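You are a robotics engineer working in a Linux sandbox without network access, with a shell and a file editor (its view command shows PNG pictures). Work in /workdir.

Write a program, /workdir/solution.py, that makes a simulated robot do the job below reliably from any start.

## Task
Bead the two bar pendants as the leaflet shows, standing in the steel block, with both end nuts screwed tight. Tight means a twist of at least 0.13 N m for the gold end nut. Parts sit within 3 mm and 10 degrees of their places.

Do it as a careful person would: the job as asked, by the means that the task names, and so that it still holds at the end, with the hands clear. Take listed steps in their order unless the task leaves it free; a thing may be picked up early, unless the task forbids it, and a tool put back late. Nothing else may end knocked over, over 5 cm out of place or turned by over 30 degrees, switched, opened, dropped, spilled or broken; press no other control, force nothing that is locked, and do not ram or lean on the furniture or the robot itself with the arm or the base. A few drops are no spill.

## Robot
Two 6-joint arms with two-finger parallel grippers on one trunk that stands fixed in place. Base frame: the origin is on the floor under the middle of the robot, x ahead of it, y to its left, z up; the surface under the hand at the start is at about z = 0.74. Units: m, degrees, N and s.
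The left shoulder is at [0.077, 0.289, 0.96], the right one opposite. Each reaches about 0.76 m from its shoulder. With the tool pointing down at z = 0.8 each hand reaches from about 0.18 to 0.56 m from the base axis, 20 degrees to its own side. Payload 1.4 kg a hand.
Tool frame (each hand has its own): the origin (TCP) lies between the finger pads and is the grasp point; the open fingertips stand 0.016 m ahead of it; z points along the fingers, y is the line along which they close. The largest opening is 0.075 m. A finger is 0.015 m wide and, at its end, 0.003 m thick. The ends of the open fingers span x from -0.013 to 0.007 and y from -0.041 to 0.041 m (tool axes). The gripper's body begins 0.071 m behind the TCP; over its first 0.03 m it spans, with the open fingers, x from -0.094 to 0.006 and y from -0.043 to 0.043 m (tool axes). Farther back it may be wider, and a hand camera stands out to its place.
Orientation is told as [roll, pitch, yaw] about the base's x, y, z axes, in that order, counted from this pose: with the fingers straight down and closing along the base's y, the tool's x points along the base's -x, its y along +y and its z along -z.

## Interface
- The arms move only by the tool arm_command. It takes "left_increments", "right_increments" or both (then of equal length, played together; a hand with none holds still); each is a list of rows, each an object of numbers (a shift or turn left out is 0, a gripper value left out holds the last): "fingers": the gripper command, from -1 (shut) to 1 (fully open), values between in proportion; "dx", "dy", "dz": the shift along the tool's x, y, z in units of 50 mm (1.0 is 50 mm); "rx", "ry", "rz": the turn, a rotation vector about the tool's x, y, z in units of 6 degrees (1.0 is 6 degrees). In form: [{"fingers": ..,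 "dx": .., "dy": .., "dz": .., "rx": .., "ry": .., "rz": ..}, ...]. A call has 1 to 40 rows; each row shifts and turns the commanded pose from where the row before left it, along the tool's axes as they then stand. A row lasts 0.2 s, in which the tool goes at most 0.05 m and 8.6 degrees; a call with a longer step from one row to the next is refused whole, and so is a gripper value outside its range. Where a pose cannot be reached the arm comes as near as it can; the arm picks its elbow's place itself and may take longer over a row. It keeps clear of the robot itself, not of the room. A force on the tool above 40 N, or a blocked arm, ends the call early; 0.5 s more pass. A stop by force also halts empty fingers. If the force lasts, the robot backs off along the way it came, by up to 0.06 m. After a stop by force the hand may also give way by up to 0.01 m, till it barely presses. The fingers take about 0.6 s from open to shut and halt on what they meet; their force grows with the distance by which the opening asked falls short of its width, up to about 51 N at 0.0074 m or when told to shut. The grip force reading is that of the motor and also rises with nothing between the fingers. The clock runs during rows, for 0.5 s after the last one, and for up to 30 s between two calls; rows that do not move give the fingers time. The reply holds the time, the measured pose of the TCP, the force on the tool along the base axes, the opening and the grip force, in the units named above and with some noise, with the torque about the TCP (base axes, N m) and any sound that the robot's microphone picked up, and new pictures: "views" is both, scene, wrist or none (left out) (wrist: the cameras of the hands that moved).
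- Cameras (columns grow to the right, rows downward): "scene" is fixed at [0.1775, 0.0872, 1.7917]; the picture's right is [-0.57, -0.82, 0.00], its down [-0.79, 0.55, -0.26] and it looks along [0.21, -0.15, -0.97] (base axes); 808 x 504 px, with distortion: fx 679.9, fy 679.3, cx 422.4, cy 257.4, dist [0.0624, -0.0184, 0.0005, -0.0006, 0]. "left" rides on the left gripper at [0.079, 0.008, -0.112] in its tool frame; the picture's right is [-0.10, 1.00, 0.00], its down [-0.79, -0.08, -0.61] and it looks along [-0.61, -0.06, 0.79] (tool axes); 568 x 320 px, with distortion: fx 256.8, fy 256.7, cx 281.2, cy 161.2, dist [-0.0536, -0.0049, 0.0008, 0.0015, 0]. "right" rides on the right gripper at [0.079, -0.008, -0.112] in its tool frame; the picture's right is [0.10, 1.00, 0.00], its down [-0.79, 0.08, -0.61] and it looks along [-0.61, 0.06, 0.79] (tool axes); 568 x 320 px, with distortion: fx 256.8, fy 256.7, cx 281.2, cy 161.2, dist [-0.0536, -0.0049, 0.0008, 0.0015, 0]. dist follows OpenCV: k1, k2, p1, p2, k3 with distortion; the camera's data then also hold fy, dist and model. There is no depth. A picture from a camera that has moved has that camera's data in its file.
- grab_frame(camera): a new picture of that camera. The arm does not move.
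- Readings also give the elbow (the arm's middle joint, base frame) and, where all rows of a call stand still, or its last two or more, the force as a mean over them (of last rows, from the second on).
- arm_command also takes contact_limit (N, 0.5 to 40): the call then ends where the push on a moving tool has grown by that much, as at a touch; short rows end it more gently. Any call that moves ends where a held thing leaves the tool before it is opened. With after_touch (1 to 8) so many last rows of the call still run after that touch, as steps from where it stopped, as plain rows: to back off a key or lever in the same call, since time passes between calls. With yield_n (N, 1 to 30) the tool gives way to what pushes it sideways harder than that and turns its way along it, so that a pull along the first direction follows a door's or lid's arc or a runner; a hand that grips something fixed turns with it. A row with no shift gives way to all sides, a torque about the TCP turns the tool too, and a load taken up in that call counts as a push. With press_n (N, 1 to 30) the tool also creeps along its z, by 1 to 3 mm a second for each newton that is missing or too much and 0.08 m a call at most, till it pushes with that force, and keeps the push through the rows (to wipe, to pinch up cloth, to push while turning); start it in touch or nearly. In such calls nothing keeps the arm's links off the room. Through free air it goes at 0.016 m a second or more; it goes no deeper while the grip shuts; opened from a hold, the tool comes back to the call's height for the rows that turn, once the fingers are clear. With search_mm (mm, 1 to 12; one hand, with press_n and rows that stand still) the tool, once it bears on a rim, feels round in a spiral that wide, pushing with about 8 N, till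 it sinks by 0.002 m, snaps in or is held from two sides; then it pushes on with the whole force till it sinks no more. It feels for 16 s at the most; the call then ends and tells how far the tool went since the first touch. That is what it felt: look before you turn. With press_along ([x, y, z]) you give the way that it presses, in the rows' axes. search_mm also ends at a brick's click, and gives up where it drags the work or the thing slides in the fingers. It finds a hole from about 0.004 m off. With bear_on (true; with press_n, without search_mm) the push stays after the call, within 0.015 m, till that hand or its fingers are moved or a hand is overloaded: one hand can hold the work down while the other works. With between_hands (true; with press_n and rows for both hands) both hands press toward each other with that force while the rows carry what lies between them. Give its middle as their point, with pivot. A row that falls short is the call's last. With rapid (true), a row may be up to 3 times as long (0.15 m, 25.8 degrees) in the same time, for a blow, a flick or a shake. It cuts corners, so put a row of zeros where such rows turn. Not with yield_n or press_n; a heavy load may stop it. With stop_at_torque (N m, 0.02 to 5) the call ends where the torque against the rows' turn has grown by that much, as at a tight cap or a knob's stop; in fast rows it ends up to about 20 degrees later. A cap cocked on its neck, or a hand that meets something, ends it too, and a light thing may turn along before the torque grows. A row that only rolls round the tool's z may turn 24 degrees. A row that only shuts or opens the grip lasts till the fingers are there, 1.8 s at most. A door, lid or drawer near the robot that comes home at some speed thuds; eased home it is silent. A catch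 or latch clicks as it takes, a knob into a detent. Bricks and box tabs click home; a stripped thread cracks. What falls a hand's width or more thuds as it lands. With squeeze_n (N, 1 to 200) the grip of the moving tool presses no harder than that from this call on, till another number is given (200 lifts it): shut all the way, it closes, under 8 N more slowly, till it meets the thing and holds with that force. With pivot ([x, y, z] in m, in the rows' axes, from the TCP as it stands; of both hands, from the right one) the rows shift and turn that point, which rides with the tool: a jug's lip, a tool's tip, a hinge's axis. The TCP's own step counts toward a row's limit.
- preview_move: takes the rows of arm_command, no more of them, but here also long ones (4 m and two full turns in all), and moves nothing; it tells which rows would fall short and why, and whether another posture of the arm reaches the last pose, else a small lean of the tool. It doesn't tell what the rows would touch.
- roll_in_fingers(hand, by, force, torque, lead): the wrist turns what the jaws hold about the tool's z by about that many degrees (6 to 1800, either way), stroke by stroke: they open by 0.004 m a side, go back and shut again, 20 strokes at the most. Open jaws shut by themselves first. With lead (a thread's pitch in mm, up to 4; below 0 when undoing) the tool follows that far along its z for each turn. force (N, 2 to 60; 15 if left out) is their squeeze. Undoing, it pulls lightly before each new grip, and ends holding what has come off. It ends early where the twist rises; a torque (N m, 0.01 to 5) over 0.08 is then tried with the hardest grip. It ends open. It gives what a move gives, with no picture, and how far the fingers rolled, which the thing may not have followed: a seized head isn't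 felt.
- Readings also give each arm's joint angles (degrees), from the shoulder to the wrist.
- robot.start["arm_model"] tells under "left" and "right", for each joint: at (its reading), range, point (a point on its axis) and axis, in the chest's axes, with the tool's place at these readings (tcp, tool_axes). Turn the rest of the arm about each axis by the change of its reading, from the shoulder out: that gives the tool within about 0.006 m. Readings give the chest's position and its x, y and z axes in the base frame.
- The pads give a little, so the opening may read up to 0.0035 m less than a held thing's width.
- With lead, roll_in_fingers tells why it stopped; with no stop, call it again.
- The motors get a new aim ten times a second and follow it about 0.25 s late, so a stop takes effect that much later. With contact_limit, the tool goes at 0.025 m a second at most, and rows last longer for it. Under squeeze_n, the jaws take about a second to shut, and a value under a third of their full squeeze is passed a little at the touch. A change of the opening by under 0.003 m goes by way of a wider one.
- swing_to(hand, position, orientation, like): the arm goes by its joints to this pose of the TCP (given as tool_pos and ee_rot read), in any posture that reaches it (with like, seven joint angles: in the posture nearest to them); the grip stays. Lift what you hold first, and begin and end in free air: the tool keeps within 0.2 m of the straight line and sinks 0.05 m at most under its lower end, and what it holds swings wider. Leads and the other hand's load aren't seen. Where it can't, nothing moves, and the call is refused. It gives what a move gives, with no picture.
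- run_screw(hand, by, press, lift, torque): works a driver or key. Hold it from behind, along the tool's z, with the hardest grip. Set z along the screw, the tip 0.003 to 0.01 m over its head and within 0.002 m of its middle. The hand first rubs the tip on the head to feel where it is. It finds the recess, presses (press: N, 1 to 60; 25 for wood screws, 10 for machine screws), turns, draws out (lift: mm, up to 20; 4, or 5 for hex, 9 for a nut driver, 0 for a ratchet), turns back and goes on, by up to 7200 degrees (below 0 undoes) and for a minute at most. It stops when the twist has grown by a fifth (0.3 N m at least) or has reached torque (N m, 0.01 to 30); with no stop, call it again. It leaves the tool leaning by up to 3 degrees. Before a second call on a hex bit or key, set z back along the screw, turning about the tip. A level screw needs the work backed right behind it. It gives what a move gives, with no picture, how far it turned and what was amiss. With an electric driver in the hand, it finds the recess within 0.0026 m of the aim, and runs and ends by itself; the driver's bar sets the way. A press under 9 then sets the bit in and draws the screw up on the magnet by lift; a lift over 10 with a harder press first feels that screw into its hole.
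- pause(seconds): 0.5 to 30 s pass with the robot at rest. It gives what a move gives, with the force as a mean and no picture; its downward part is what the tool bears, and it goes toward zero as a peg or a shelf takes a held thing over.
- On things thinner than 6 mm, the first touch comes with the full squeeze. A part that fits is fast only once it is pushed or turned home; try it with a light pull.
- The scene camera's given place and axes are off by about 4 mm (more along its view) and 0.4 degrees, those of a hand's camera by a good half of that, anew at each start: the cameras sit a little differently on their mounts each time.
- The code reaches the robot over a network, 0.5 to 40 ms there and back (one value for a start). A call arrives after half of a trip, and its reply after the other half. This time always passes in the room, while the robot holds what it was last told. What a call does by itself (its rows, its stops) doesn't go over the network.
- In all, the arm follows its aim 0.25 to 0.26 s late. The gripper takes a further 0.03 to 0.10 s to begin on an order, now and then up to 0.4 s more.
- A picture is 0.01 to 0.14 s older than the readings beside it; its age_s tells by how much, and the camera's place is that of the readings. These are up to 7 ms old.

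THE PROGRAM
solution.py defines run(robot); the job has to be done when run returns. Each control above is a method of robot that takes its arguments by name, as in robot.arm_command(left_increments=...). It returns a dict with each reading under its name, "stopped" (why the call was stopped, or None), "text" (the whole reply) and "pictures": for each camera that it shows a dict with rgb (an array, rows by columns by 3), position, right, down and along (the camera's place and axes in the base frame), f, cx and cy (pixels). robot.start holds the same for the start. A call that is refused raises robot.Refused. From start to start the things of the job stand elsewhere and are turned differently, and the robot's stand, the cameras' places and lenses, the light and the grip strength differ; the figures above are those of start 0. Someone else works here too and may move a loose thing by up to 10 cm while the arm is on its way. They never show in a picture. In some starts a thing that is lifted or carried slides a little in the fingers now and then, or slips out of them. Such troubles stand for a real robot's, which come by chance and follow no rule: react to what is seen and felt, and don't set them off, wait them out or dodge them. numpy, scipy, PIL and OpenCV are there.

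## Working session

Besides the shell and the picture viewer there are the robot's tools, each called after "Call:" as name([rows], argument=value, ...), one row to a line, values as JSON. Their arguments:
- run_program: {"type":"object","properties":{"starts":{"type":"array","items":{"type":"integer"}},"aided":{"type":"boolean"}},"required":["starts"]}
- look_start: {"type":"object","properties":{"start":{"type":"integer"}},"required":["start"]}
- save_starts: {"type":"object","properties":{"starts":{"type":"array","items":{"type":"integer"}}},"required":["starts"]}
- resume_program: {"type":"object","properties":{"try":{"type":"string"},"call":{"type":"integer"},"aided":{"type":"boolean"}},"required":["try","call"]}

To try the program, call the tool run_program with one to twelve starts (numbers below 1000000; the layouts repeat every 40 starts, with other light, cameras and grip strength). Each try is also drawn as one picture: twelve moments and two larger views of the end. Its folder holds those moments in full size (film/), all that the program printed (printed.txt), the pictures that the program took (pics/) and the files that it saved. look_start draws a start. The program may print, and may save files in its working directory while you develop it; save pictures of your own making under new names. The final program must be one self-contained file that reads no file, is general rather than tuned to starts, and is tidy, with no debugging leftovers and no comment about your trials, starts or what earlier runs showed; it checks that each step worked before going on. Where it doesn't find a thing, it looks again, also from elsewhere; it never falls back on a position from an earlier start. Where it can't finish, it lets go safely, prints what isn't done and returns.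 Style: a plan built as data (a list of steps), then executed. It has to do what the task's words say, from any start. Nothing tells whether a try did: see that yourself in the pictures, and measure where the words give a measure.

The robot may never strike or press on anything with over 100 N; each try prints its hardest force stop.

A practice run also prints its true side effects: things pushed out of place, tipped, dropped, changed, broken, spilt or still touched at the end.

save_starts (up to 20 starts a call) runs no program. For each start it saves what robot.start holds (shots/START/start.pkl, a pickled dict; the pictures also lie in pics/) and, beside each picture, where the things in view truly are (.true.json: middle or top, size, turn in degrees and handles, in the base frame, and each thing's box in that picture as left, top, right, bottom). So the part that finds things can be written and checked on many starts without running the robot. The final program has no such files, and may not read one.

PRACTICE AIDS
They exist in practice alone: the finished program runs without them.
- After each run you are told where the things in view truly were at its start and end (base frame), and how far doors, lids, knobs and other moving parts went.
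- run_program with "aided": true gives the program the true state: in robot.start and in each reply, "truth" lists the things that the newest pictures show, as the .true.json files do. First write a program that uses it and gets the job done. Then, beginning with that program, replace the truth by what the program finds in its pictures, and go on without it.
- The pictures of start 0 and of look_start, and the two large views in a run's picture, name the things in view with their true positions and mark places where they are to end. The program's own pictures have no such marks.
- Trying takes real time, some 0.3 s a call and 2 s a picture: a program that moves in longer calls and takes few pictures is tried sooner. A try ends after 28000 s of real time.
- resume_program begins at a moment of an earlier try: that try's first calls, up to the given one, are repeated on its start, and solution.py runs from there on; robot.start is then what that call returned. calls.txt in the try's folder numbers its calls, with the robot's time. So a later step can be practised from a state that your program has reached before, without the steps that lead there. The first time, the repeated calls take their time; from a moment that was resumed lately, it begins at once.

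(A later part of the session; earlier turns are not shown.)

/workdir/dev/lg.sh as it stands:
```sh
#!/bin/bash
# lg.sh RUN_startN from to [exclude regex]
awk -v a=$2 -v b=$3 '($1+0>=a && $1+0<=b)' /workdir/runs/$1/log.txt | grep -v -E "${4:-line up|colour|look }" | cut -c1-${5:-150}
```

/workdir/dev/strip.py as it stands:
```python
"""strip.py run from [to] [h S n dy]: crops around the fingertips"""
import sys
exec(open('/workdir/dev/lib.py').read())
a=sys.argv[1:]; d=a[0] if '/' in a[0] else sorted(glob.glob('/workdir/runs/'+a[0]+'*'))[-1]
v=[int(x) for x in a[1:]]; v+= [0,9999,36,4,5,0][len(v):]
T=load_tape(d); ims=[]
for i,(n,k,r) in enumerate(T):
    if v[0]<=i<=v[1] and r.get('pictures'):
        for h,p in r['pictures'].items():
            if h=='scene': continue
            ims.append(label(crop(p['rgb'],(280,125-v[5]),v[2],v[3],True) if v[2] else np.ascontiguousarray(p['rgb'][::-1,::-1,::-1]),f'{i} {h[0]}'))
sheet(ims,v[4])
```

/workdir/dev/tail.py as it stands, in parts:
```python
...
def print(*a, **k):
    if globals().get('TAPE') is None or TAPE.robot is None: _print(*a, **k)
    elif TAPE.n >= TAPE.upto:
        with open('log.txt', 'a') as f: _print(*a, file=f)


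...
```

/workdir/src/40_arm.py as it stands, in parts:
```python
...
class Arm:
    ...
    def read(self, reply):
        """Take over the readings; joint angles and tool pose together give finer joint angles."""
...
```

View /workdir/tmp/a.png

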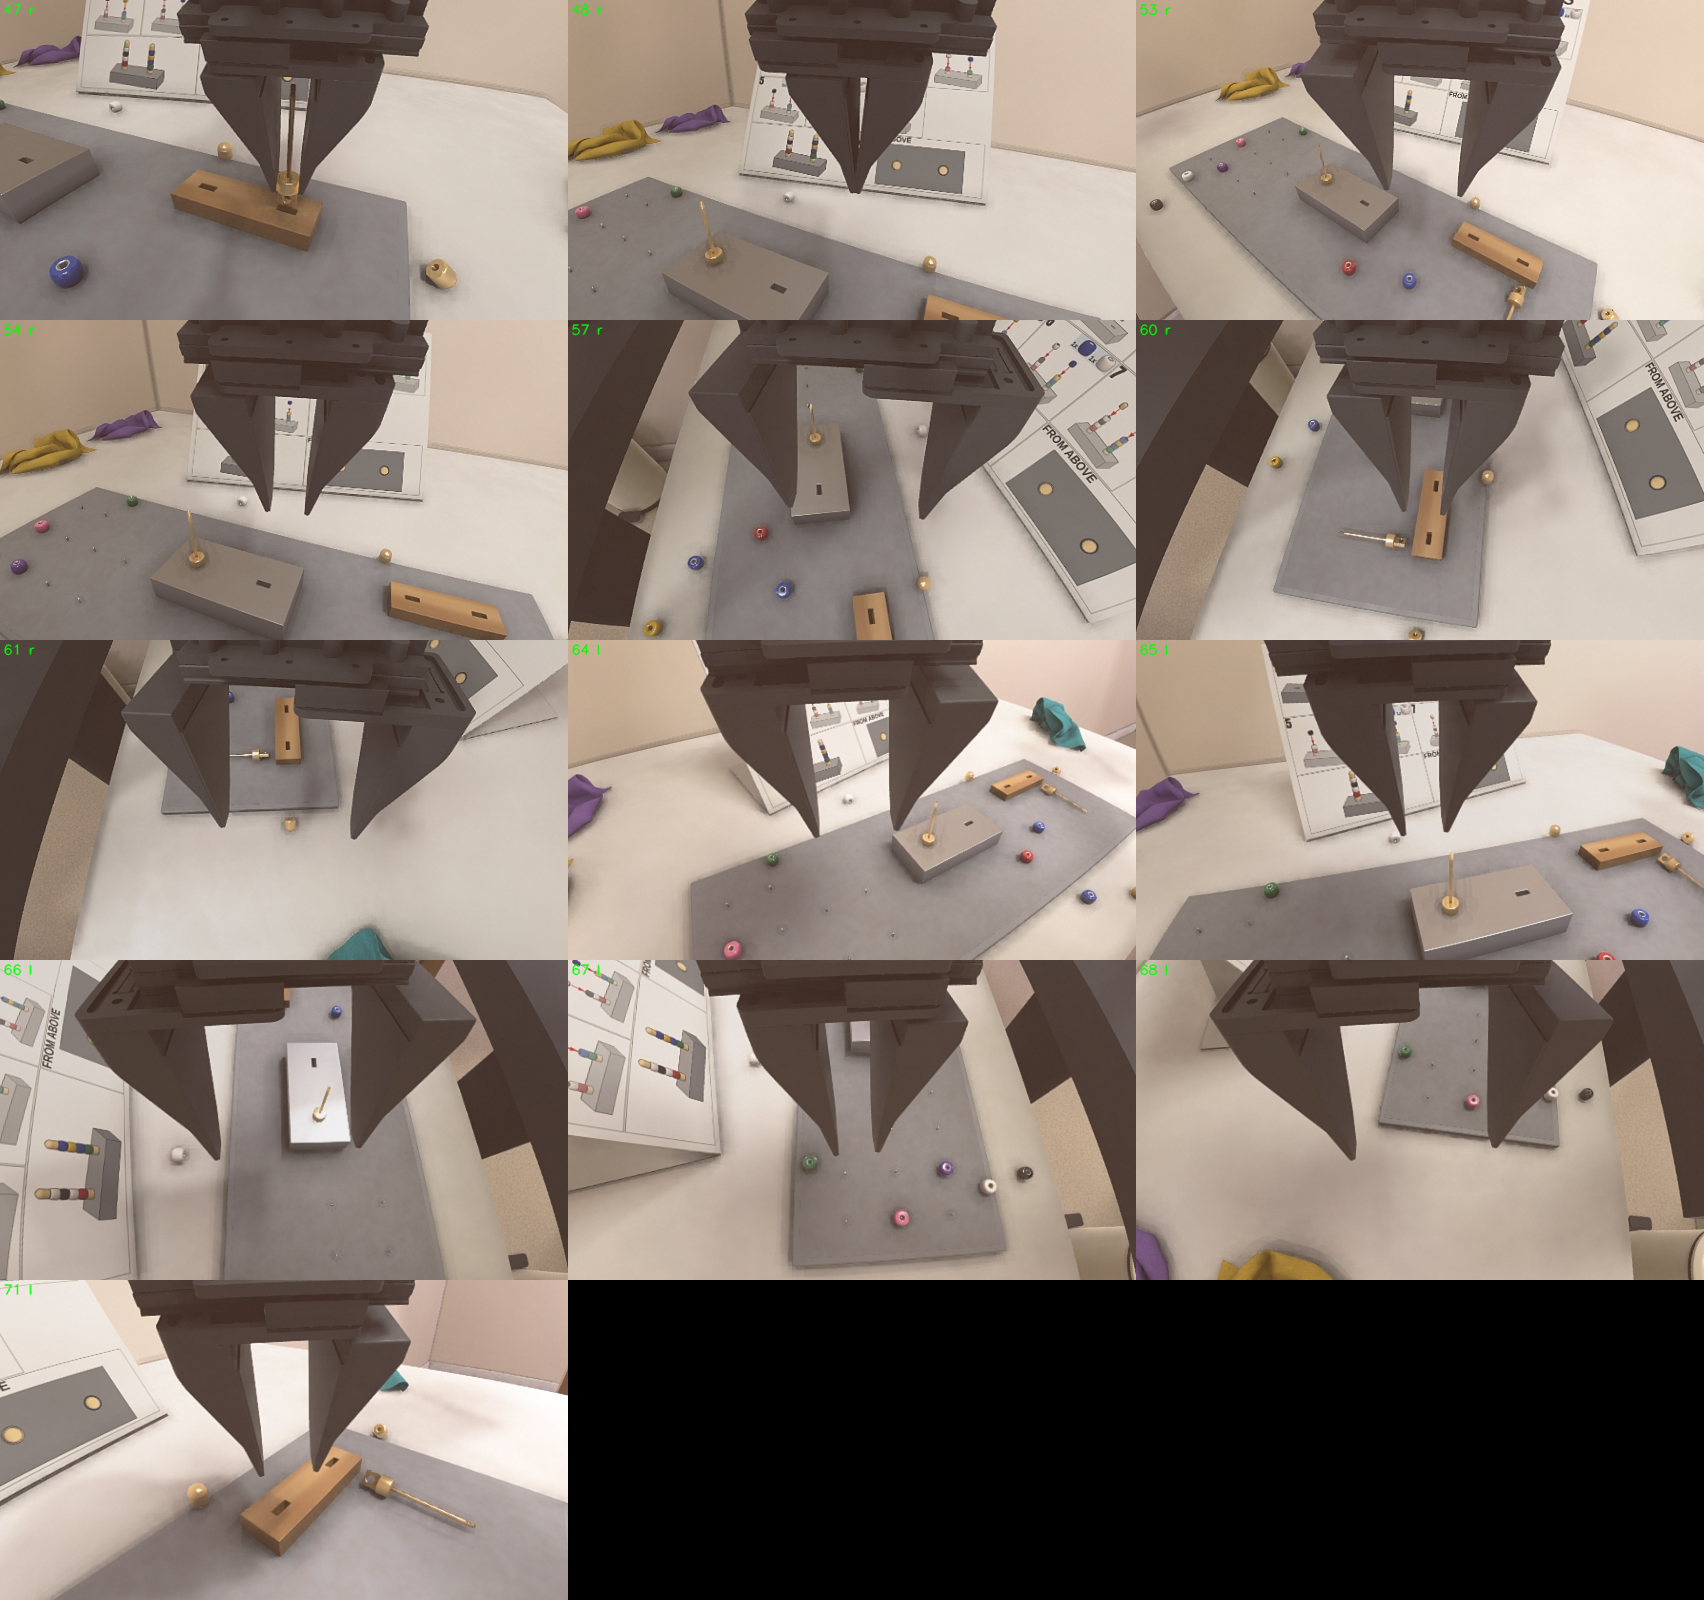

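```bash
cd /workdir && grep -H -E "held thing left|do not hold" runs/02[3-9]*/log.txt runs/030*/log.txt | cut -c6-130; for d in runs/02[6-9]* runs/030*; do echo -n "${d#runs/}:$(grep -c ' shut ' $d/log.txt)/$(grep -c SLID $d/log.txt) "; done; echo; dev/lg.sh 030_start213 140 162 'line up|colour|look ' 150 | tail -22
```

```text
030_start180/log.txt:!!!! stopped 48 stopped in row 11 (right hand): the held thing left the tool; the commanded pose is now 
030_start213/log.txt:string blue (right): the fingers do not hold the part
026_start100:0/0 026_start103:0/0 026_start105:0/0 026_start107:0/0 026_start108:0/0 026_start111:0/0 026_start117:0/0 026_start87:0/0 026_start91:0/0 026_start94:0/0 026_start95:0/0 026_start96:0/0 027_start87:0/0 027_start96:0/0 028_start121:4/0 028_start122:5/0 028_start124:5/0 028_start125:5/0 028_start127:4/0 028_start131:3/0 028_start133:13/0 028_start134:10/0 028_start136:2/0 028_start140:6/0 028_start145:5/0 028_start157:16/0 029_start121:14/1 029_start122:15/1 029_start124:14/0 029_start125:12/1 029_start133:16/0 029_start134:14/0 029_start136:2/0 029_start140:45/0 029_start145:14/3 029_start167:13/0 029_start171:19/2 029_start178:13/1 030_start176:2/0 030_start180:2/1 030_start182:13/1 030_start187:15/2 030_start188:13/1 030_start191:14/0 030_start197:18/3 030_start201:13/0 030_start211:14/1 030_start213:17/1 030_start214:14/0 030_start215:15/0 
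145 277 touch 1.6
148 280 seen at -0.2
148 280 sighted blue [-2.    3.36  0.  ] 0.46 [681.14  79.55 747.39]
148 280 off [-3.18  2.48  0.04]
156 290 touch 0.2
159 293 seen at -0.0
159 293 sighted blue [0.62 0.05 0.  ] 0.45 [681.76  79.6  747.39]
159 293 off [0.29 0.55 0.02]
160 295 shut 0.0
160 295 ===== string blue right 1
```

```bash
cd /workdir && dev/lg.sh 030_start197 203 360 'line up|colour|look |survey' 170 | head -90
```

```text
205 396 on bar yellow [-0.16 -0.39  0.  ] 1.0
205 396 ===== string white left 0
205 396 grip white [516.95 -58.06 746.  ] right [61. 21.] [ 1.    0.   13.07] True
208 402 sighted white [-3.46  1.74  0.  ] 0.66 [513.48 -56.31 746.  ]
208 402 resting 2.15 1.64
212 408 touch -0.7
213 410 seen at 2.0
213 410 sighted white [ 0.52 -0.68  0.  ] 0.67 [514.   -56.99 746.  ]
213 410 off [-1.76  0.98 -1.62]
214 411 shut 13.4
215 413 SLID 1.4999999999999953 0.53
215 413 hold [ 3.21 -0.01 13.83] [0.53 0.01 1.4 ] 0.45
216 417 hold [ 2.16 -0.26 14.24] [-1.05 -0.25  0.41] 0.78
216 417 rod [0.02 1.04 0.  ] 0.67
216 417   over [-1.68 -3.84 15.85]
220 422     down [1.03 0.98 1.73] [ 0.02  1.71  0.08  0.12  0.05 -0.06]
222 424 hold [ 2.16 -0.26 14.24] [ 0.  0. -0.] 0.8
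222 424 rod [0.09 0.74 0.  ] 0.73
222 424   over [-1.24 -0.09 10.29]
226 429     down [1.86 2.13 0.98] [ 0.12  1.32  0.51  0.2  -0.16 -0.  ]
228 431 hold [ 2.16 -0.26 14.24] [ 0.  0. -0.] 0.81
228 431 rod [0.36 0.97 0.  ] 0.73
228 431   over [-1.32 -0.05 12.69]
234 438     down [-1.48 -0.9  -5.1 ] [-0.03  0.73 -0.03  0.07 -0.1  -0.02]
235 439 lowered [-1.04 -1.33 -0.21]
238 442 on bar white [0.12 3.08 0.  ] 0.19
239 445 on bar white [-1.85  2.28  0.  ] 0.17
240 449 on bar white [ 1.69 -2.25  0.  ] 0.31
240 449 ===== string white left 1
259 492 bar [0.16 0.2  0.29 0.19 0.   0.12 0.14 0.   0.   0.  ] [0.27 0.37 0.44 0.38 0.   0.07 0.15 0.   0.   0.  ]
259 492 bar [0.15 0.16 0.   0.29 0.12 0.   0.15 0.   0.   0.  ] [0.28 0.29 0.   0.46 0.25 0.   0.11 0.   0.   0.  ]
259 492 parts blue[443. -44.] pink[357. 171.] white[397. -42.] purple[304. 121.] nut[ 321. -218.] nut[ 412. -428.]
259 492 grip white [397.48 -41.71 782.  ] right [46. 12.] [ 3.08  0.   12.03] True
262 515 sighted white [0.29 0.17 0.  ] 0.5 [397.76 -41.54 782.  ]
262 515 resting 1.05 1.14
272 534 sighted white [-0.28 -0.09  0.  ] 0.95 [397.48 -41.63 782.  ]
272 534 inspected white 4 2.09 1.43 0 [0. 0. 1.]
272 534 grip white [397.59 -41.54 782.  ] right [46. 12.] [ 3.08  0.   12.03] True
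275 546 sighted white [0.39 0.08 0.  ] 0.44 [397.98 -41.46 782.  ]
278 550 touch 0.8
279 551 seen at -0.6
279 551 sighted white [-6.82 -0.86  0.  ] 0.34 [391.16 -42.33 782.  ]
279 551 off [-4.38  3.94  0.55]
282 556 touch 0.9
283 557 seen at -0.6
283 557 sighted white [-1.22  2.9   0.  ] 0.32 [389.94 -39.43 782.  ]
283 557 off [0.72 4.11 0.52]
286 562 touch 1.0
287 563 seen at -0.6
287 563 sighted white [ 0.42 -2.08  0.  ] 0.37 [390.36 -41.5  782.  ]
287 563 off [-1.51 -1.05  0.51]
288 565 shut 13.3
289 566 SLID 3.501700335665354 0.24
289 566 hold [ 5.24 -1.01 15.15] [ 0.7  -1.01  3.43] 0.19
290 569 hold [ 5.97  0.37 14.99] [ 0.73  1.38 -0.15] 0.16
290 569 rod [0.08 0.39 0.  ] 0.69
290 569   over [-0.85  3.81 15.19]
294 574     down [-0.54 -0.89 -4.17] [ 0.04  0.93 -0.09  0.15 -0.09 -0.01]
295 575     again [-1.07 -0.49 -4.71] [-0.01  1.5   0.02  0.01  0.04  0.  ]
297 578 hold [ 6.34 -0.01 14.92] [ 0.37 -0.38 -0.08] 0.21
297 578 rod [ 0.08 -0.09  0.  ] 0.54
297 578   over [-2.29  1.35 11.65]
301 583     down [-1.3  -0.27 -4.6 ] [-0.12  0.84 -0.05  0.05 -0.09 -0.03]
302 584     again [-1.93  0.82 -5.06] [-0.04  1.38  0.    0.13 -0.    0.02]
304 586 lowered [2.78 3.47 9.68]
309 590 on bar white [ 2.41 -2.04  0.  ] 0.27
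310 593 on bar white [2.54 0.98 0.  ] 0.14
311 596 on bar white [0.75 2.81 0.  ] 0.29
311 596 ===== string white left 2
334 642 bar [0.2  0.15 0.   0.22 0.09 0.   0.15 0.11 0.   0.  ] [0.17 0.17 0.   0.41 0.24 0.   0.15 0.11 0.   0.  ]
334 642 bar [0.21 0.19 0.   0.23 0.   0.   0.17 0.   0.   0.  ] [0.16 0.14 0.   0.41 0.   0.   0.11 0.   0.   0.  ]
334 642 parts purple[305. 122.] blue[443. -44.] pink[358. 172.] nut[ 322. -218.] white[420. -39.] nut[ 412. -425.]
334 642 grip white [419.85 -38.62 756.  ] left [ 2. 12.] [ 0.58  0.   12.56] True
335 660 sighted white [0.99 0.44 0.  ] 0.52 [420.85 -38.18 756.  ]
335 660 resting 2.02 1.89
338 666 touch 1.0
339 667 seen at 1.8
339 667 sighted white [-0.16  0.38  0.  ] 0.31 [420.69 -37.8  756.  ]
339 667 off [-0.59  0.99 -1.51]
340 669 shut 13.7
341 671 hold [-1.6   0.01 13.06] [-3.54  0.    0.77] 0.44
342 675 SLID 6.498148601017196 0.21
342 675 hold [-0.28  0.87 19.42] [1.32 0.86 6.37] 0.21
342 675 rod [-1.15  1.61  0.  ] 0.47
342 675   over [0.64 3.72 6.75]
350 682     down [-1.92  1.91 -7.05] [ 0.04  0.38  0.19 -0.22 -0.03 -0.03]
351 684 lowered [-0.58  1.78 -4.32]
356 688 on bar white [-0.87  1.78  0.  ] 0.29
357 691 on bar white [-2.24  1.62  0.  ] 0.12
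358 695 on bar white [-0.8   1.21  0.  ] 0.28
```

```bash
cd /workdir; cat > dev/tr.py <<'E'
"""tr.py RUN from to name: true places of the named things, where they change, and the moving tool"""
exec(open('/workdir/dev/lib.py').read())
T=pickle.load(open('/workdir/runs/'+sys.argv[1]+'/tape.pkl','rb')); last=None
for i in range(int(sys.argv[2]),min(len(T),int(sys.argv[3])+1)):
    n,k,r=T[i]; h='left' if 'left_increments' in k else 'right'
    s=[(*np.round(np.array(t['centre'])*1e3).astype(int).tolist(),round(t.get('tilt',0))) for t in r.get('truth') or [] if sys.argv[4] in t['name']]
    if s and s!=last: print(i,h[0],(np.array(r[h+'_tool_pos'])*1e3).round(),round(r[h+'_opening']*1e3,1),*s); last=s
E
python3 dev/tr.py 030_start197 205 420 white | cut -c1-110; python3 dev/strip.py 030_start197 208 240 40 4 5
```

```text
205 r [ 380. -130.  869.] 24.5 (527, -64, 746, 0) (385, -65, 803, 0)
214 r [524. -61. 767.] 13.4 (528, -64, 746, 0) (385, -65, 803, 0)
215 r [523. -62. 784.] 13.4 (526, -65, 761, 1) (385, -65, 803, 0)
216 r [382. -61. 880.] 12.9 (388, -66, 859, 1) (385, -65, 803, 0)
217 r [385. -57. 882.] 12.9 (390, -61, 860, 2) (385, -65, 803, 0)
218 r [382. -58. 868.] 12.9 (388, -63, 847, 2) (385, -65, 803, 0)
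219 r [383. -57. 869.] 12.9 (388, -61, 848, 2) (385, -65, 803, 0)
220 r [383. -57. 866.] 12.9 (389, -61, 845, 3) (385, -65, 803, 1)
221 r [382. -57. 869.] 12.9 (387, -62, 847, 3) (385, -65, 803, 0)
222 r [380. -58. 875.] 12.9 (387, -63, 853, 2) (385, -65, 803, 0)
223 r [382. -56. 875.] 12.9 (389, -61, 854, 1) (385, -65, 803, 0)
224 r [381. -56. 870.] 12.9 (387, -62, 849, 2) (385, -65, 803, 0)
226 r [383. -56. 866.] 12.9 (389, -61, 845, 2) (386, -64, 803, 2)
227 r [382. -56. 869.] 12.9 (388, -62, 847, 2) (385, -65, 803, 0)
228 r [381. -59. 878.] 12.8 (387, -63, 856, 1) (385, -65, 803, 0)
229 r [385. -56. 878.] 12.8 (391, -60, 857, 1) (385, -65, 803, 0)
230 r [383. -57. 868.] 12.8 (389, -61, 847, 1) (385, -65, 803, 0)
232 r [383. -56. 868.] 12.8 (390, -61, 847, 1) (385, -65, 803, 0)
234 r [381. -56. 859.] 12.8 (388, -62, 838, 2) (383, -66, 803, 4)
235 r [380. -58. 850.] 12.8 (387, -64, 828, 1) (382, -67, 803, 7)
236 r [380. -58. 849.] 12.8 (387, -64, 827, 1) (382, -67, 803, 7)
237 r [380. -58. 849.] 25.2 (408, -45, 782, 180) (385, -65, 803, 0)
288 r [400. -33. 797.] 13.3 (403, -41, 782, 180) (385, -65, 803, 0)
289 r [400. -34. 815.] 13.2 (402, -42, 799, 180) (385, -65, 803, 0)
290 r [383. -53. 880.] 13.2 (386, -60, 866, 180) (385, -65, 803, 0)
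291 r [388. -52. 880.] 13.2 (391, -60, 865, 178) (385, -65, 803, 0)
292 r [387. -53. 871.] 13.2 (390, -61, 856, 179) (385, -65, 803, 0)
293 r [388. -54. 871.] 13.2 (390, -60, 856, 179) (385, -65, 803, 0)
294 r [386. -55. 860.] 13.2 (388, -62, 845, 178) (385, -65, 803, 0)
296 r [385. -56. 869.] 13.2 (387, -63, 854, 178) (385, -65, 803, 0)
297 r [385. -56. 876.] 13.2 (387, -62, 861, 180) (385, -65, 803, 0)
298 r [389. -53. 876.] 13.2 (391, -60, 861, 179) (385, -65, 803, 0)
299 r [387. -54. 870.] 13.2 (390, -61, 856, 180) (385, -65, 803, 0)
300 r [387. -54. 869.] 13.2 (389, -61, 855, 180) (385, -65, 803, 0)
301 r [384. -55. 859.] 13.2 (387, -63, 845, 179) (385, -65, 803, 0)
302 r [385. -54. 859.] 13.2 (388, -62, 845, 179) (385, -65, 803, 0)
303 r [390. -52. 860.] 13.2 (392, -59, 846, 179) (387, -63, 803, 5)
304 r [390. -52. 860.] 13.2 (393, -59, 846, 179) (387, -63, 803, 5)
305 r [390. -51. 861.] 13.2 (393, -59, 846, 179) (387, -63, 803, 6)
306 r [390. -51. 861.] 24.2 (430, -41, 757, 90) (385, -65, 803, 0)
340 l [428. -55. 776.] 13.7 (430, -43, 757, 90) (385, -65, 803, 0)
341 l [428. -53. 792.] 13.7 (429, -42, 771, 90) (385, -65, 803, 0)
342 l [378. -72. 876.] 13.1 (384, -59, 856, 89) (385, -65, 803, 0)
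343 l [376. -73. 876.] 13.1 (381, -61, 855, 89) (385, -65, 803, 0)
344 l [377. -72. 874.] 13.1 (381, -60, 854, 89) (385, -65, 803, 0)
345 l [378. -75. 873.] 13.1 (383, -62, 853, 89) (385, -65, 803, 0)
346 l [376. -73. 873.] 13.1 (380, -61, 853, 89) (385, -65, 803, 0)
347 l [376. -73. 873.] 13.1 (381, -61, 853, 89) (385, -65, 803, 0)
348 l [378. -75. 872.] 13.1 (382, -63, 851, 89) (385, -65, 803, 0)
349 l [376. -73. 870.] 13.1 (381, -61, 850, 89) (385, -65, 803, 0)
350 l [375. -72. 861.] 13.1 (379, -59, 842, 88) (385, -65, 803, 0)
351 l [374. -72. 849.] 13.1 (380, -59, 829, 89) (385, -65, 803, 0)
353 l [374. -72. 849.] 25.2 (406, 63, 757, 95) (385, -65, 803, 0)
354 l [374. -72. 871.] 25.2 (406, 63, 757, 90) (385, -65, 803, 0)
399 r [404.  67. 773.] 13.4 (405, 62, 757, 90) (385, -65, 803, 0)
400 r [404.  65. 790.] 13.4 (404, 61, 774, 90) (385, -65, 803, 0)
401 r [286. -31. 779.] 13.4 (287, -44, 772, 156) (385, -65, 803, 0)
402 r [279. -39. 766.] 13.4 (279, -52, 759, 159) (385, -65, 803, 0)
403 r [278. -40. 766.] 13.4 (278, -54, 759, 159) (385, -65, 803, 0)
404 r [276. -41. 766.] 24.4 (279, -51, 756, 180) (385, -65, 803, 0)
412 r [273. -44. 773.] 13.3 (278, -50, 756, 180) (385, -65, 803, 0)
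413 r [272. -46. 792.] 13.3 (277, -52, 775, 180) (385, -65, 803, 0)
414 r [377. -59. 876.] 13.3 (382, -64, 860, 180) (385, -65, 803, 0)
415 r [384. -56. 878.] 13.3 (388, -62, 861, 179) (385, -65, 803, 0)
416 r [380. -58. 867.] 13.3 (385, -64, 850, 179) (385, -65, 803, 0)
417 r [381. -58. 867.] 13.3 (386, -64, 850, 179) (385, -65, 803, 0)
418 r [378. -60. 856.] 13.3 (383, -66, 840, 178) (384, -66, 803, 2)
419 r [380. -60. 848.] 13.3 (384, -65, 831, 180) (384, -65, 803, 1)
```

View /workdir/tmp/a.png

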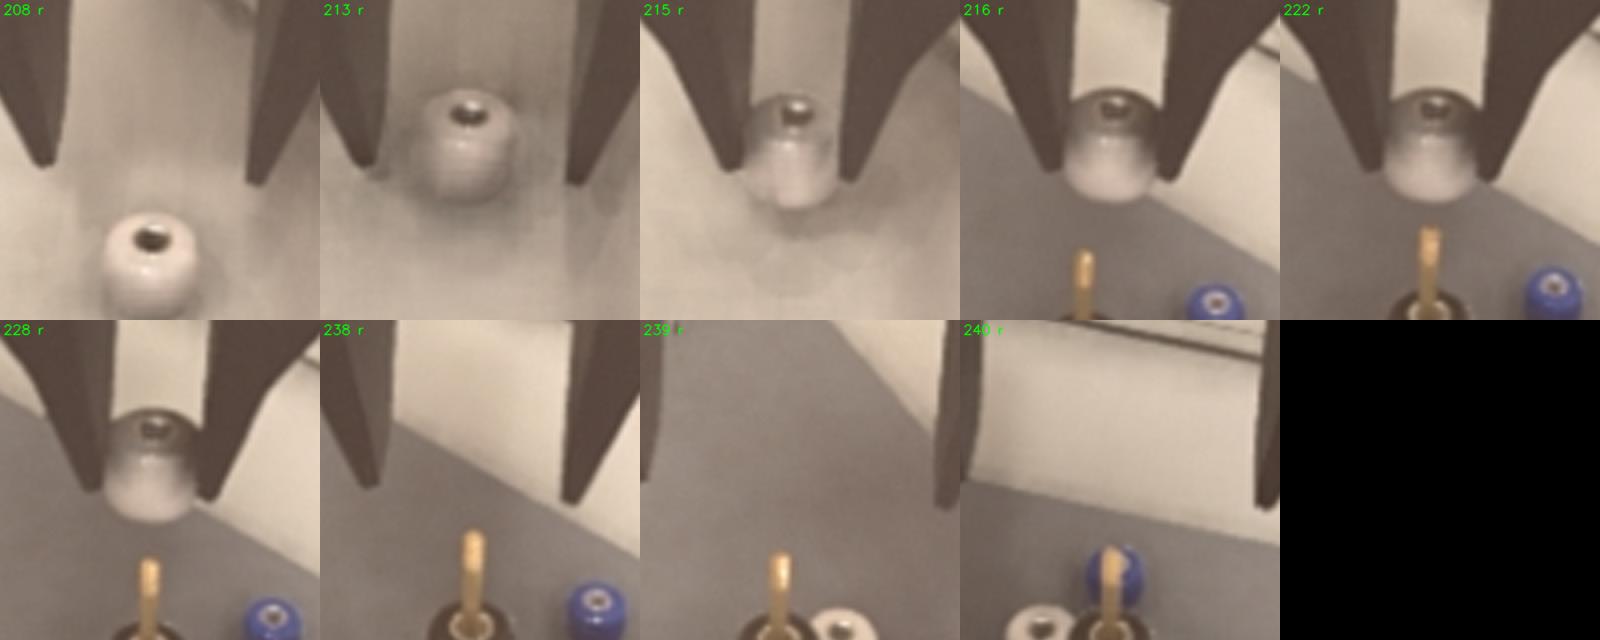

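```bash
cd /workdir; wc -l src/*; ls dev runs | head -80
```

```text
   17 src/00_head.py
  137 src/10_geometry.py
  190 src/20_camera.py
  200 src/30_fixtures.py
  171 src/35_parts.py
  119 src/37_survey.py
  418 src/40_arm.py
   97 src/50_space.py
  181 src/55_choices.py
  237 src/58_bench.py
  262 src/60_job.py
   45 src/90_plan.py
 2074 total
dev:
bias.py
build.py
downs.py
ds.py
ed.py
fits.py
holds.py
insp.py
layouts.pkl
lg.sh
lib.py
nuts.py
plan.py
poses.py
strip.py
sum.py
sv.py
svl.py
tail.py
tr.py

runs:
002_start1
004_start0
005_start0
005_start2
005_start5
006_start0
007_start2
008_start2
009_start2
010_start2
011_start2
012_start2
013_start2
014_start0
014_start1
014_start2
014_start3
015_start16
015_start18
015_start20
015_start27
015_start31
015_start37
016_start40
016_start41
016_start42
016_start44
016_start46
016_start53
017_start40
018_start40
019_start40
019_start44
020_start41
020_start43
020_start59
021_start41
021_start42
022_start41
023_start42
023_start44
023_start46
023_start53
024_start42
024_start44
024_start46
025_start42
025_start46
025_start62
026_start100
026_start103
026_start105
026_start107
026_start108
026_start111
026_start117
026_start87
```

```bash
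cd /workdir; cat src/00_head.py src/10_geometry.py src/20_camera.py
```

```text
"""Bead two bar pendants, standing in the steel block, and screw their end nuts tight."""
import copy
from collections import Counter, namedtuple
from contextlib import suppress
from itertools import cycle, dropwhile, product

import cv2
import numpy as np
from scipy.optimize import linear_sum_assignment
from scipy.spatial.transform import Rotation

UP = np.array([0.0, 0.0, 1.0])
HANDS = ("left", "right")


class Trouble(Exception):
    """A step did not work."""
# ---------------------------------------------------------------- geometry

DOWN = np.diag([-1.0, 1.0, -1.0])


def rot_x(a):
    c, s = np.cos(a), np.sin(a)
    return np.array([[1, 0, 0], [0, c, -s], [0, s, c]])


def rot_y(a):
    c, s = np.cos(a), np.sin(a)
    return np.array([[c, 0, s], [0, 1, 0], [-s, 0, c]])


def rot_z(a):
    c, s = np.cos(a), np.sin(a)
    return np.array([[c, -s, 0], [s, c, 0], [0, 0, 1]])


def rot(vector):
    return cv2.Rodrigues(np.array(vector, float))[0]


def rot_vector(matrix):
    return Rotation.from_matrix(matrix).as_rotvec()


def norm(v):
    return np.linalg.norm(v, axis=-1)


def unit(v):
    return np.asarray(v) / np.maximum(norm(v), 1e-12)[..., None]


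def flat(v):
    return np.asarray(v) * [1, 1, 0]


def angle_between(a, b):
    return np.degrees(np.arccos(np.clip(unit(a) @ unit(b), -1, 1)))


def turn_between(a, b):
    """The least rotation that takes direction a to direction b."""
    return rot(unit(np.cross(a, b)) * np.radians(angle_between(a, b)))


def attitude(yaw, lean):
    """Tool axes with the camera facing along yaw and the fingers leaning that way (degrees)."""
    return rot_z(np.radians(yaw)) @ rot_y(-np.radians(lean)) @ DOWN


def yaw_and_lean(R):
    yaw = np.arctan2(-R[0, 1], R[1, 1])
    return np.degrees(yaw), np.degrees(np.arctan2(-R[2, 0], -R[2, 2]))


def pose_for(point, place, R):
    """The pose that brings a point of the tool to a place."""
    return place - R @ point, R


def box_distance(beyond):
    """Distance from a box, given how far a point is beyond it along each axis."""
    return norm(np.maximum(beyond, 0)) + np.minimum(beyond.max(-1), 0)


def between(a, b, t):
    """The pose a fraction t of the way from pose a to pose b."""
    return a[0] + t * (b[0] - a[0]), rot(t * rot_vector(b[1] @ a[1].T)) @ a[1]


# ---------------------------------------------------------------- kinematics

BASE = {"left": np.array([0.06, 0.3, 0.96]), "right": np.array([0.06, -0.3, 0.96])}
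SHOULDER = np.array([0.02, 0, 0])
UPPER_ARM = np.array([0, 0, 0.264])
FOREARM = np.array([0.245, 0, 0.06])
WRIST = np.array([0, 0, -0.074])
WRIST_TO_TCP = np.array([0.044, 0, 0.1663])
JOINT_SIGNS = {"left": np.array([-1, 1, 1, 1, 1, 1]), "right": np.array([1, 1, 1, 1, -1, -1])}
JOINT_ZEROS = np.array([0, 0, 90, 90, 90, 0])
JOINT_LOW = np.radians([-140, -88, -70, -178, -88, -118])
JOINT_HIGH = np.radians([140, 118, 85, -2, 88, 118])


def chain(hand, q):
    """Places of shoulder, elbow, forearm's end, wrist and TCP; the wrist's and the tool's axes."""
    turn = rot_z(q[0])
    shoulder = BASE[hand] + turn @ SHOULDER
    elbow = shoulder + turn @ rot_y(q[1]) @ UPPER_ARM
    fore = elbow + turn @ rot_y(q[1] + q[2]) @ FOREARM
    wrist_axes = turn @ rot_y(q[1] + q[2] + q[3])
    wrist = fore + wrist_axes @ WRIST
    axes = wrist_axes @ rot_x(q[4]) @ rot_z(q[5]) @ DOWN
    return np.array([shoulder, elbow, fore, wrist, wrist + axes @ WRIST_TO_TCP]), wrist_axes, axes


def forward(hand, q):
    points, _, axes = chain(hand, q)
    return points[4], axes


def inverse(hand, pose):
    """Joint angles for a pose; out of reach, the elbow comes out straight, beyond its limit."""
    wrist = pose[0] - pose[1] @ WRIST_TO_TCP - BASE[hand]
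    turn = np.arctan2(wrist[1], wrist[0])
    m = rot_z(-turn) @ pose[1] @ DOWN
    pitch = np.arctan2(m[0, 2], m[2, 2])
    end = rot_z(-turn) @ wrist - rot_y(pitch) @ WRIST - SHOULDER
    a, b = norm(UPPER_ARM), norm(FOREARM)
    bend = np.arccos(np.clip((end @ end - a * a - b * b) / (2 * a * b), -1, 1))
    lift = np.arctan2(end[0], end[2]) - np.arctan2(b * np.sin(bend), a + b * np.cos(bend))
    elbow = bend - np.arctan2(FOREARM[0], FOREARM[2])
    return np.array([turn, lift, elbow, pitch - lift - elbow,
                     np.arcsin(np.clip(-m[1, 2], -1, 1)), np.arctan2(m[1, 0], m[1, 1])])


def jacobian(hand, q):
    """Shift and turn of the tool for each joint."""
    points, wrist_axes, axes = chain(hand, q)
    side = wrist_axes[:, 1]
    spins = np.array([UP, side, side, side, wrist_axes[:, 0], -axes[:, 2]])
    pivots = np.array([BASE[hand], *points[:4], points[3]])
    return np.vstack([np.cross(spins, points[4] - pivots).T, spins.T])


def gravity_load(hand, q):
    """Rough torque of the arm's own weight on joints 2 to 5 (N m)."""
    points, wrist_axes, axes = chain(hand, q)
    centres = np.vstack([(points[:3] + points[1:4]) / 2, points[3] + 0.07 * axes[:, 2]])
    weights = np.array([12.0, 10.0, 8.0, 8.0])
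    levers = [weights[i:] @ (centres[i:] - points[i]) for i in range(4)]
    spins = [wrist_axes[:, 1]] * 3 + [wrist_axes[:, 0]]
    return np.array([v[0] * s[1] - v[1] * s[0] for v, s in zip(levers, spins)])
# ---------------------------------------------------------------- pictures

def line_field(logs):
    """The direction of edges, at twice its angle, of about unit length along their crests."""
    image = cv2.GaussianBlur(2 * logs - logs.mean(2, keepdims=True), (0, 0), 0.7)
    gx, gy = (cv2.Sobel(image, cv2.CV_32F, *order) / 8 for order in ((1, 0), (0, 1)))
    xx, yy, xy = (gx * gx).mean(2), (gy * gy).mean(2), (gx * gy).mean(2)
    crest = cv2.dilate(xx + yy, np.ones((3, 3)))
    return np.dstack([yy - xx, -2 * xy]) / (crest + 0.01 ** 2)[..., None]


class View:
    """A picture with its camera's lens and pose."""

    def __init__(self, picture):
        self.rgb = picture["rgb"]
        self.light = ((self.rgb / 140.0) ** 1.3 / 1.3).astype(np.float32)
        self.p = np.array(picture["position"], float)
        u, _, v = np.linalg.svd(np.array([picture["right"], picture["down"], picture["along"]]).T)
        self.R = u @ v
        self.f = np.array([picture["f"], picture.get("fy", picture["f"])])
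        self.c = np.array([picture["cx"], picture["cy"]])
        self.dist = np.array(picture.get("dist", np.zeros(5)), float)
        self.hidden = np.zeros(self.rgb.shape[:2], bool)
        self.logs = np.log(self.rgb.astype(np.float32) + 15)
        self.lines = line_field(self.logs)
        round_patch = cv2.getStructuringElement(cv2.MORPH_ELLIPSE, (5, 5))
        self.matt = np.minimum(self.logs, cv2.morphologyEx(self.logs, cv2.MORPH_OPEN, round_patch) + 0.2)
        self.grey = None

    def at(self, p, R):
        view = copy.copy(self)
        view.p, view.R = p, R
        return view

    def nudged(self, d):
        return self.at(self.p + d[:3], rot(d[3:6]) @ self.R)

    def pixels(self, local):
        z = np.maximum(local[..., 2], 1e-3)
        x, y = np.clip(local[..., 0] / z, -1.7, 1.7), np.clip(local[..., 1] / z, -1.2, 1.2)
        k, r = self.dist, x * x + y * y
        g = 1 + k[0] * r + k[1] * r * r
        return np.stack([x * g + 2 * k[2] * x * y + k[3] * (r + 2 * x * x),
                         y * g + k[2] * (r + 2 * y * y) + 2 * k[3] * x * y], -1) * self.f + self.c

    def project(self, points):
        return self.pixels((points - self.p) @ self.R)

    def depth(self, points):
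        return (points - self.p) @ self.R[:, 2]

    def rays(self, uv):
        uv = np.asarray(uv, float)
        lens = np.array([[self.f[0], 0, self.c[0]], [0, self.f[1], self.c[1]], [0, 0, 1]])
        xy = cv2.undistortPoints(uv.reshape(-1, 1, 2), lens, self.dist).reshape(uv.shape)
        return unit(np.concatenate([xy, np.ones_like(xy[..., :1])], -1)) @ self.R.T

    def on_level(self, uv, z):
        rays = self.rays(uv)
        return self.p + rays * ((z - self.p[2]) / np.minimum(rays[..., 2], -1e-3))[..., None]

    def shows(self, points, margin=4):
        """Whether points lie in the picture and are not behind the hand."""
        uv = self.project(points)
        size = np.array(self.hidden.shape[::-1])
        inside = ((uv > margin) & (uv < size - 1 - margin)).all(-1) & (self.depth(points) > 0.03)
        at = np.clip(uv, 0, size - 1).round().astype(int)
        return inside & ~self.hidden[at[..., 1], at[..., 0]]


def sample(image, uv):
    """Bilinear values of an image at pixel places of any shape."""
    places = uv.reshape(-1, 2).astype(np.float32)
    n = len(places)
    padded = np.vstack([places, np.zeros((1000 - n % 1000, 2), np.float32)])
    values = cv2.remap(image, padded.reshape(-1, 1000, 2), None, cv2.INTER_LINEAR,
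                       borderMode=cv2.BORDER_REPLICATE)
    values = values.reshape(len(padded), -1)
    return values[:n].reshape(*uv.shape[:-1], values.shape[1])


def find_edges(image, uv, along, rise, reach):
    """For each expected edge point: the edge found across it, the normal and a weight.

    rise is 1 where the picture must get brighter along the normal, -1 where darker, else 0.
    """
    normal = along[:, ::-1] * [-1, 1]
    steps = np.arange(-reach - 1.5, reach + 1.6, 0.5)
    line = uv[:, None] + steps[:, None] * normal[:, None]
    profile = sum(sample(image, line + side * along[:, None]) for side in (-1.2, 0, 1.2)) / 3
    slope = profile[:, 4:] + profile[:, 3:-1] - profile[:, 1:-3] - profile[:, :-4]
    steps = steps[2:-2]
    strength = np.sqrt(slope.mean(2) ** 2 + 4 * slope.var(2)) / 3
    middle = strength[:, 1:-1]
    score = ((middle >= strength[:, 2:]) & (middle > strength[:, :-2])) * np.sqrt(middle)
    score = score * np.exp(-(steps[1:-1] / reach) ** 2) * (rise * slope[:, 1:-1].sum(2).T >= 0).T
    best, rows = score.argmax(1) + 1, np.arange(len(uv))
    a, b, c = (strength[rows, best + i] for i in (-1, 0, 1))
    offset = steps[best] + np.clip(0.25 * (a - c) / np.minimum(a - 2 * b + c, -1e-6), -0.5, 0.5)
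    contrast = b / (profile.mean((1, 2)) + 0.1) * (score.max(1) > 0)
    return uv + offset[:, None] * normal, normal, np.clip((contrast - 0.008) / 0.03, 0, 1)


def fit_edges(image, outline, prior, reaches, bias=0.15):
    """Fit a model's parameters, as changes from their expected values, to a picture's edges.

    outline(d) picks the edge points seen at parameters d; it returns a function that gives their
    pixels for any parameters, their directions in the picture, their rise, and the edge that each
    is on. Returns the parameters, the picture's information on them, and which points fit.
    """
    d, held = np.zeros(len(prior)), np.linalg.inv(prior)
    for reach in reaches:
        pixels, along, rise, edge = outline(d)
        if len(edge) < 4:
            return d, np.zeros_like(prior), np.zeros(len(edge), bool)
        uv = pixels(d)
        found, normal, trust = find_edges(image, uv, along, rise, reach)
        slopes = np.stack([((pixels(d + 1e-5 * e) - uv) * normal).sum(1) / 1e-5
                           for e in np.eye(len(d))], 1)
        miss = ((uv - found) * normal).sum(1) - slopes @ d
        for narrowing in (2.5, 3.5, 5, 7):
            scale = max(0.45, reach / narrowing)
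            weight = trust / (1 + ((miss + slopes @ d) / scale) ** 2) ** 2 / 0.4 ** 2
            weight /= 1 + 0.5 * bias ** 2 * np.bincount(edge, weight)[edge]
            information = slopes.T @ (weight[:, None] * slopes)
            d = -np.linalg.solve(information + held, slopes.T @ (weight * miss))
    return d, information, (abs(miss + slopes @ d) < 0.8) & (trust > 0.2)


# ---------------------------------------------------------------- the hand in its own camera

FINGER_OUTER = np.array([[6.6, 3.22, 13], [6.6, 4.49, 6], [6.55, 5.55, 0], [6.56, 6.96, -8],
                         [6.7, 7.67, -12], [6.8, 9.18, -16], [6.8, 14.2, -28],
                         [6.76, 20.06, -42]]) / 1000
FINGER_INNER = np.array([[-49.2, 2.22, -34], [-37, 1.46, -20], [-22.4, 0.45, -4],
                         [-15.24, 0.08, 4], [-9.8, 0.12, 10]]) / 1000
FINGER_END = np.array([[6.17, 1.0, 15.96], [6.17, 1.6, 15.96]]) / 1000
FINGER_SECTIONS = [(16, -6, 2.6), (-12, -30, 7.7), (-50, -68, 23), (-80, -90, 25)]
MAX_OPENING = 0.0755


def nominal_mount(hand):
    """The camera's pose in the tool frame."""
    s = 1 if hand == "left" else -1
    along = unit([-0.6088, -0.0595 * s, 0.7911])
    down = unit(np.cross(along, [-0.0973 * s, 0.9952, 0]))
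    return np.array([0.0796, 0.0078 * s, -0.1122]), np.array([np.cross(down, along), down, along]).T


def hand_hulls(opening):
    """Convex pieces of fingers and gripper body in the tool frame."""
    hulls = [np.array([[x, y, z] for x in (0.007, -0.094) for y in (-0.045, 0.045)
                       for z in (-0.066, -0.105)])]
    for side in (-1, 1):
        rings = [[[x / 1000, side * (opening / 2 + y / 1000), z / 1000]
                  for x in (6.7, far) for y in (0, thick)] for z, far, thick in FINGER_SECTIONS]
        hulls += [np.array(a + b) for a, b in zip(rings, rings[1:])]
    return hulls


def cover(view, hulls, grow):
    """Mask of the pixels that convex pieces cover."""
    mask = np.zeros(view.rgb.shape[:2], np.uint8)
    for hull in hulls:
        corners = cv2.convexHull((view.project(hull) * 8).round().astype(np.int32))
        cv2.fillConvexPoly(mask, corners, 1, shift=3)
    return cv2.dilate(mask, cv2.getStructuringElement(cv2.MORPH_ELLIPSE, (2 * grow + 1,) * 2)) > 0


def fit_mount(view, opening, prior, reaches):
    """Correct a view, posed in the tool frame, by the outline of the empty fingers."""
    points, ahead, edges = [], [], []
    for side in (-1, 1):
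        for line, count in ((FINGER_OUTER, 36), (FINGER_INNER, 24), (FINGER_END, 3)):
            line = (line + [0, opening / 2, 0]) * [1, side, 1]
            run = np.r_[0, np.cumsum(norm(np.diff(line, axis=0)))]
            along = np.array([np.interp(np.linspace(0, run[-1], count), run, c) for c in line.T]).T
            points.append(along)
            ahead.append(along + 1e-4 * unit(np.gradient(along, axis=0)))
            edges.append(np.full(count, len(edges)))
    points, ahead, edges = np.vstack(points), np.vstack(ahead), np.hstack(edges)

    def pixels(d):
        return view.nudged(d).project(points)

    def outline(d):
        return pixels, unit(view.nudged(d).project(ahead) - pixels(d)), 0, edges

    return fit_edges(view.light, outline, prior, reaches)
```

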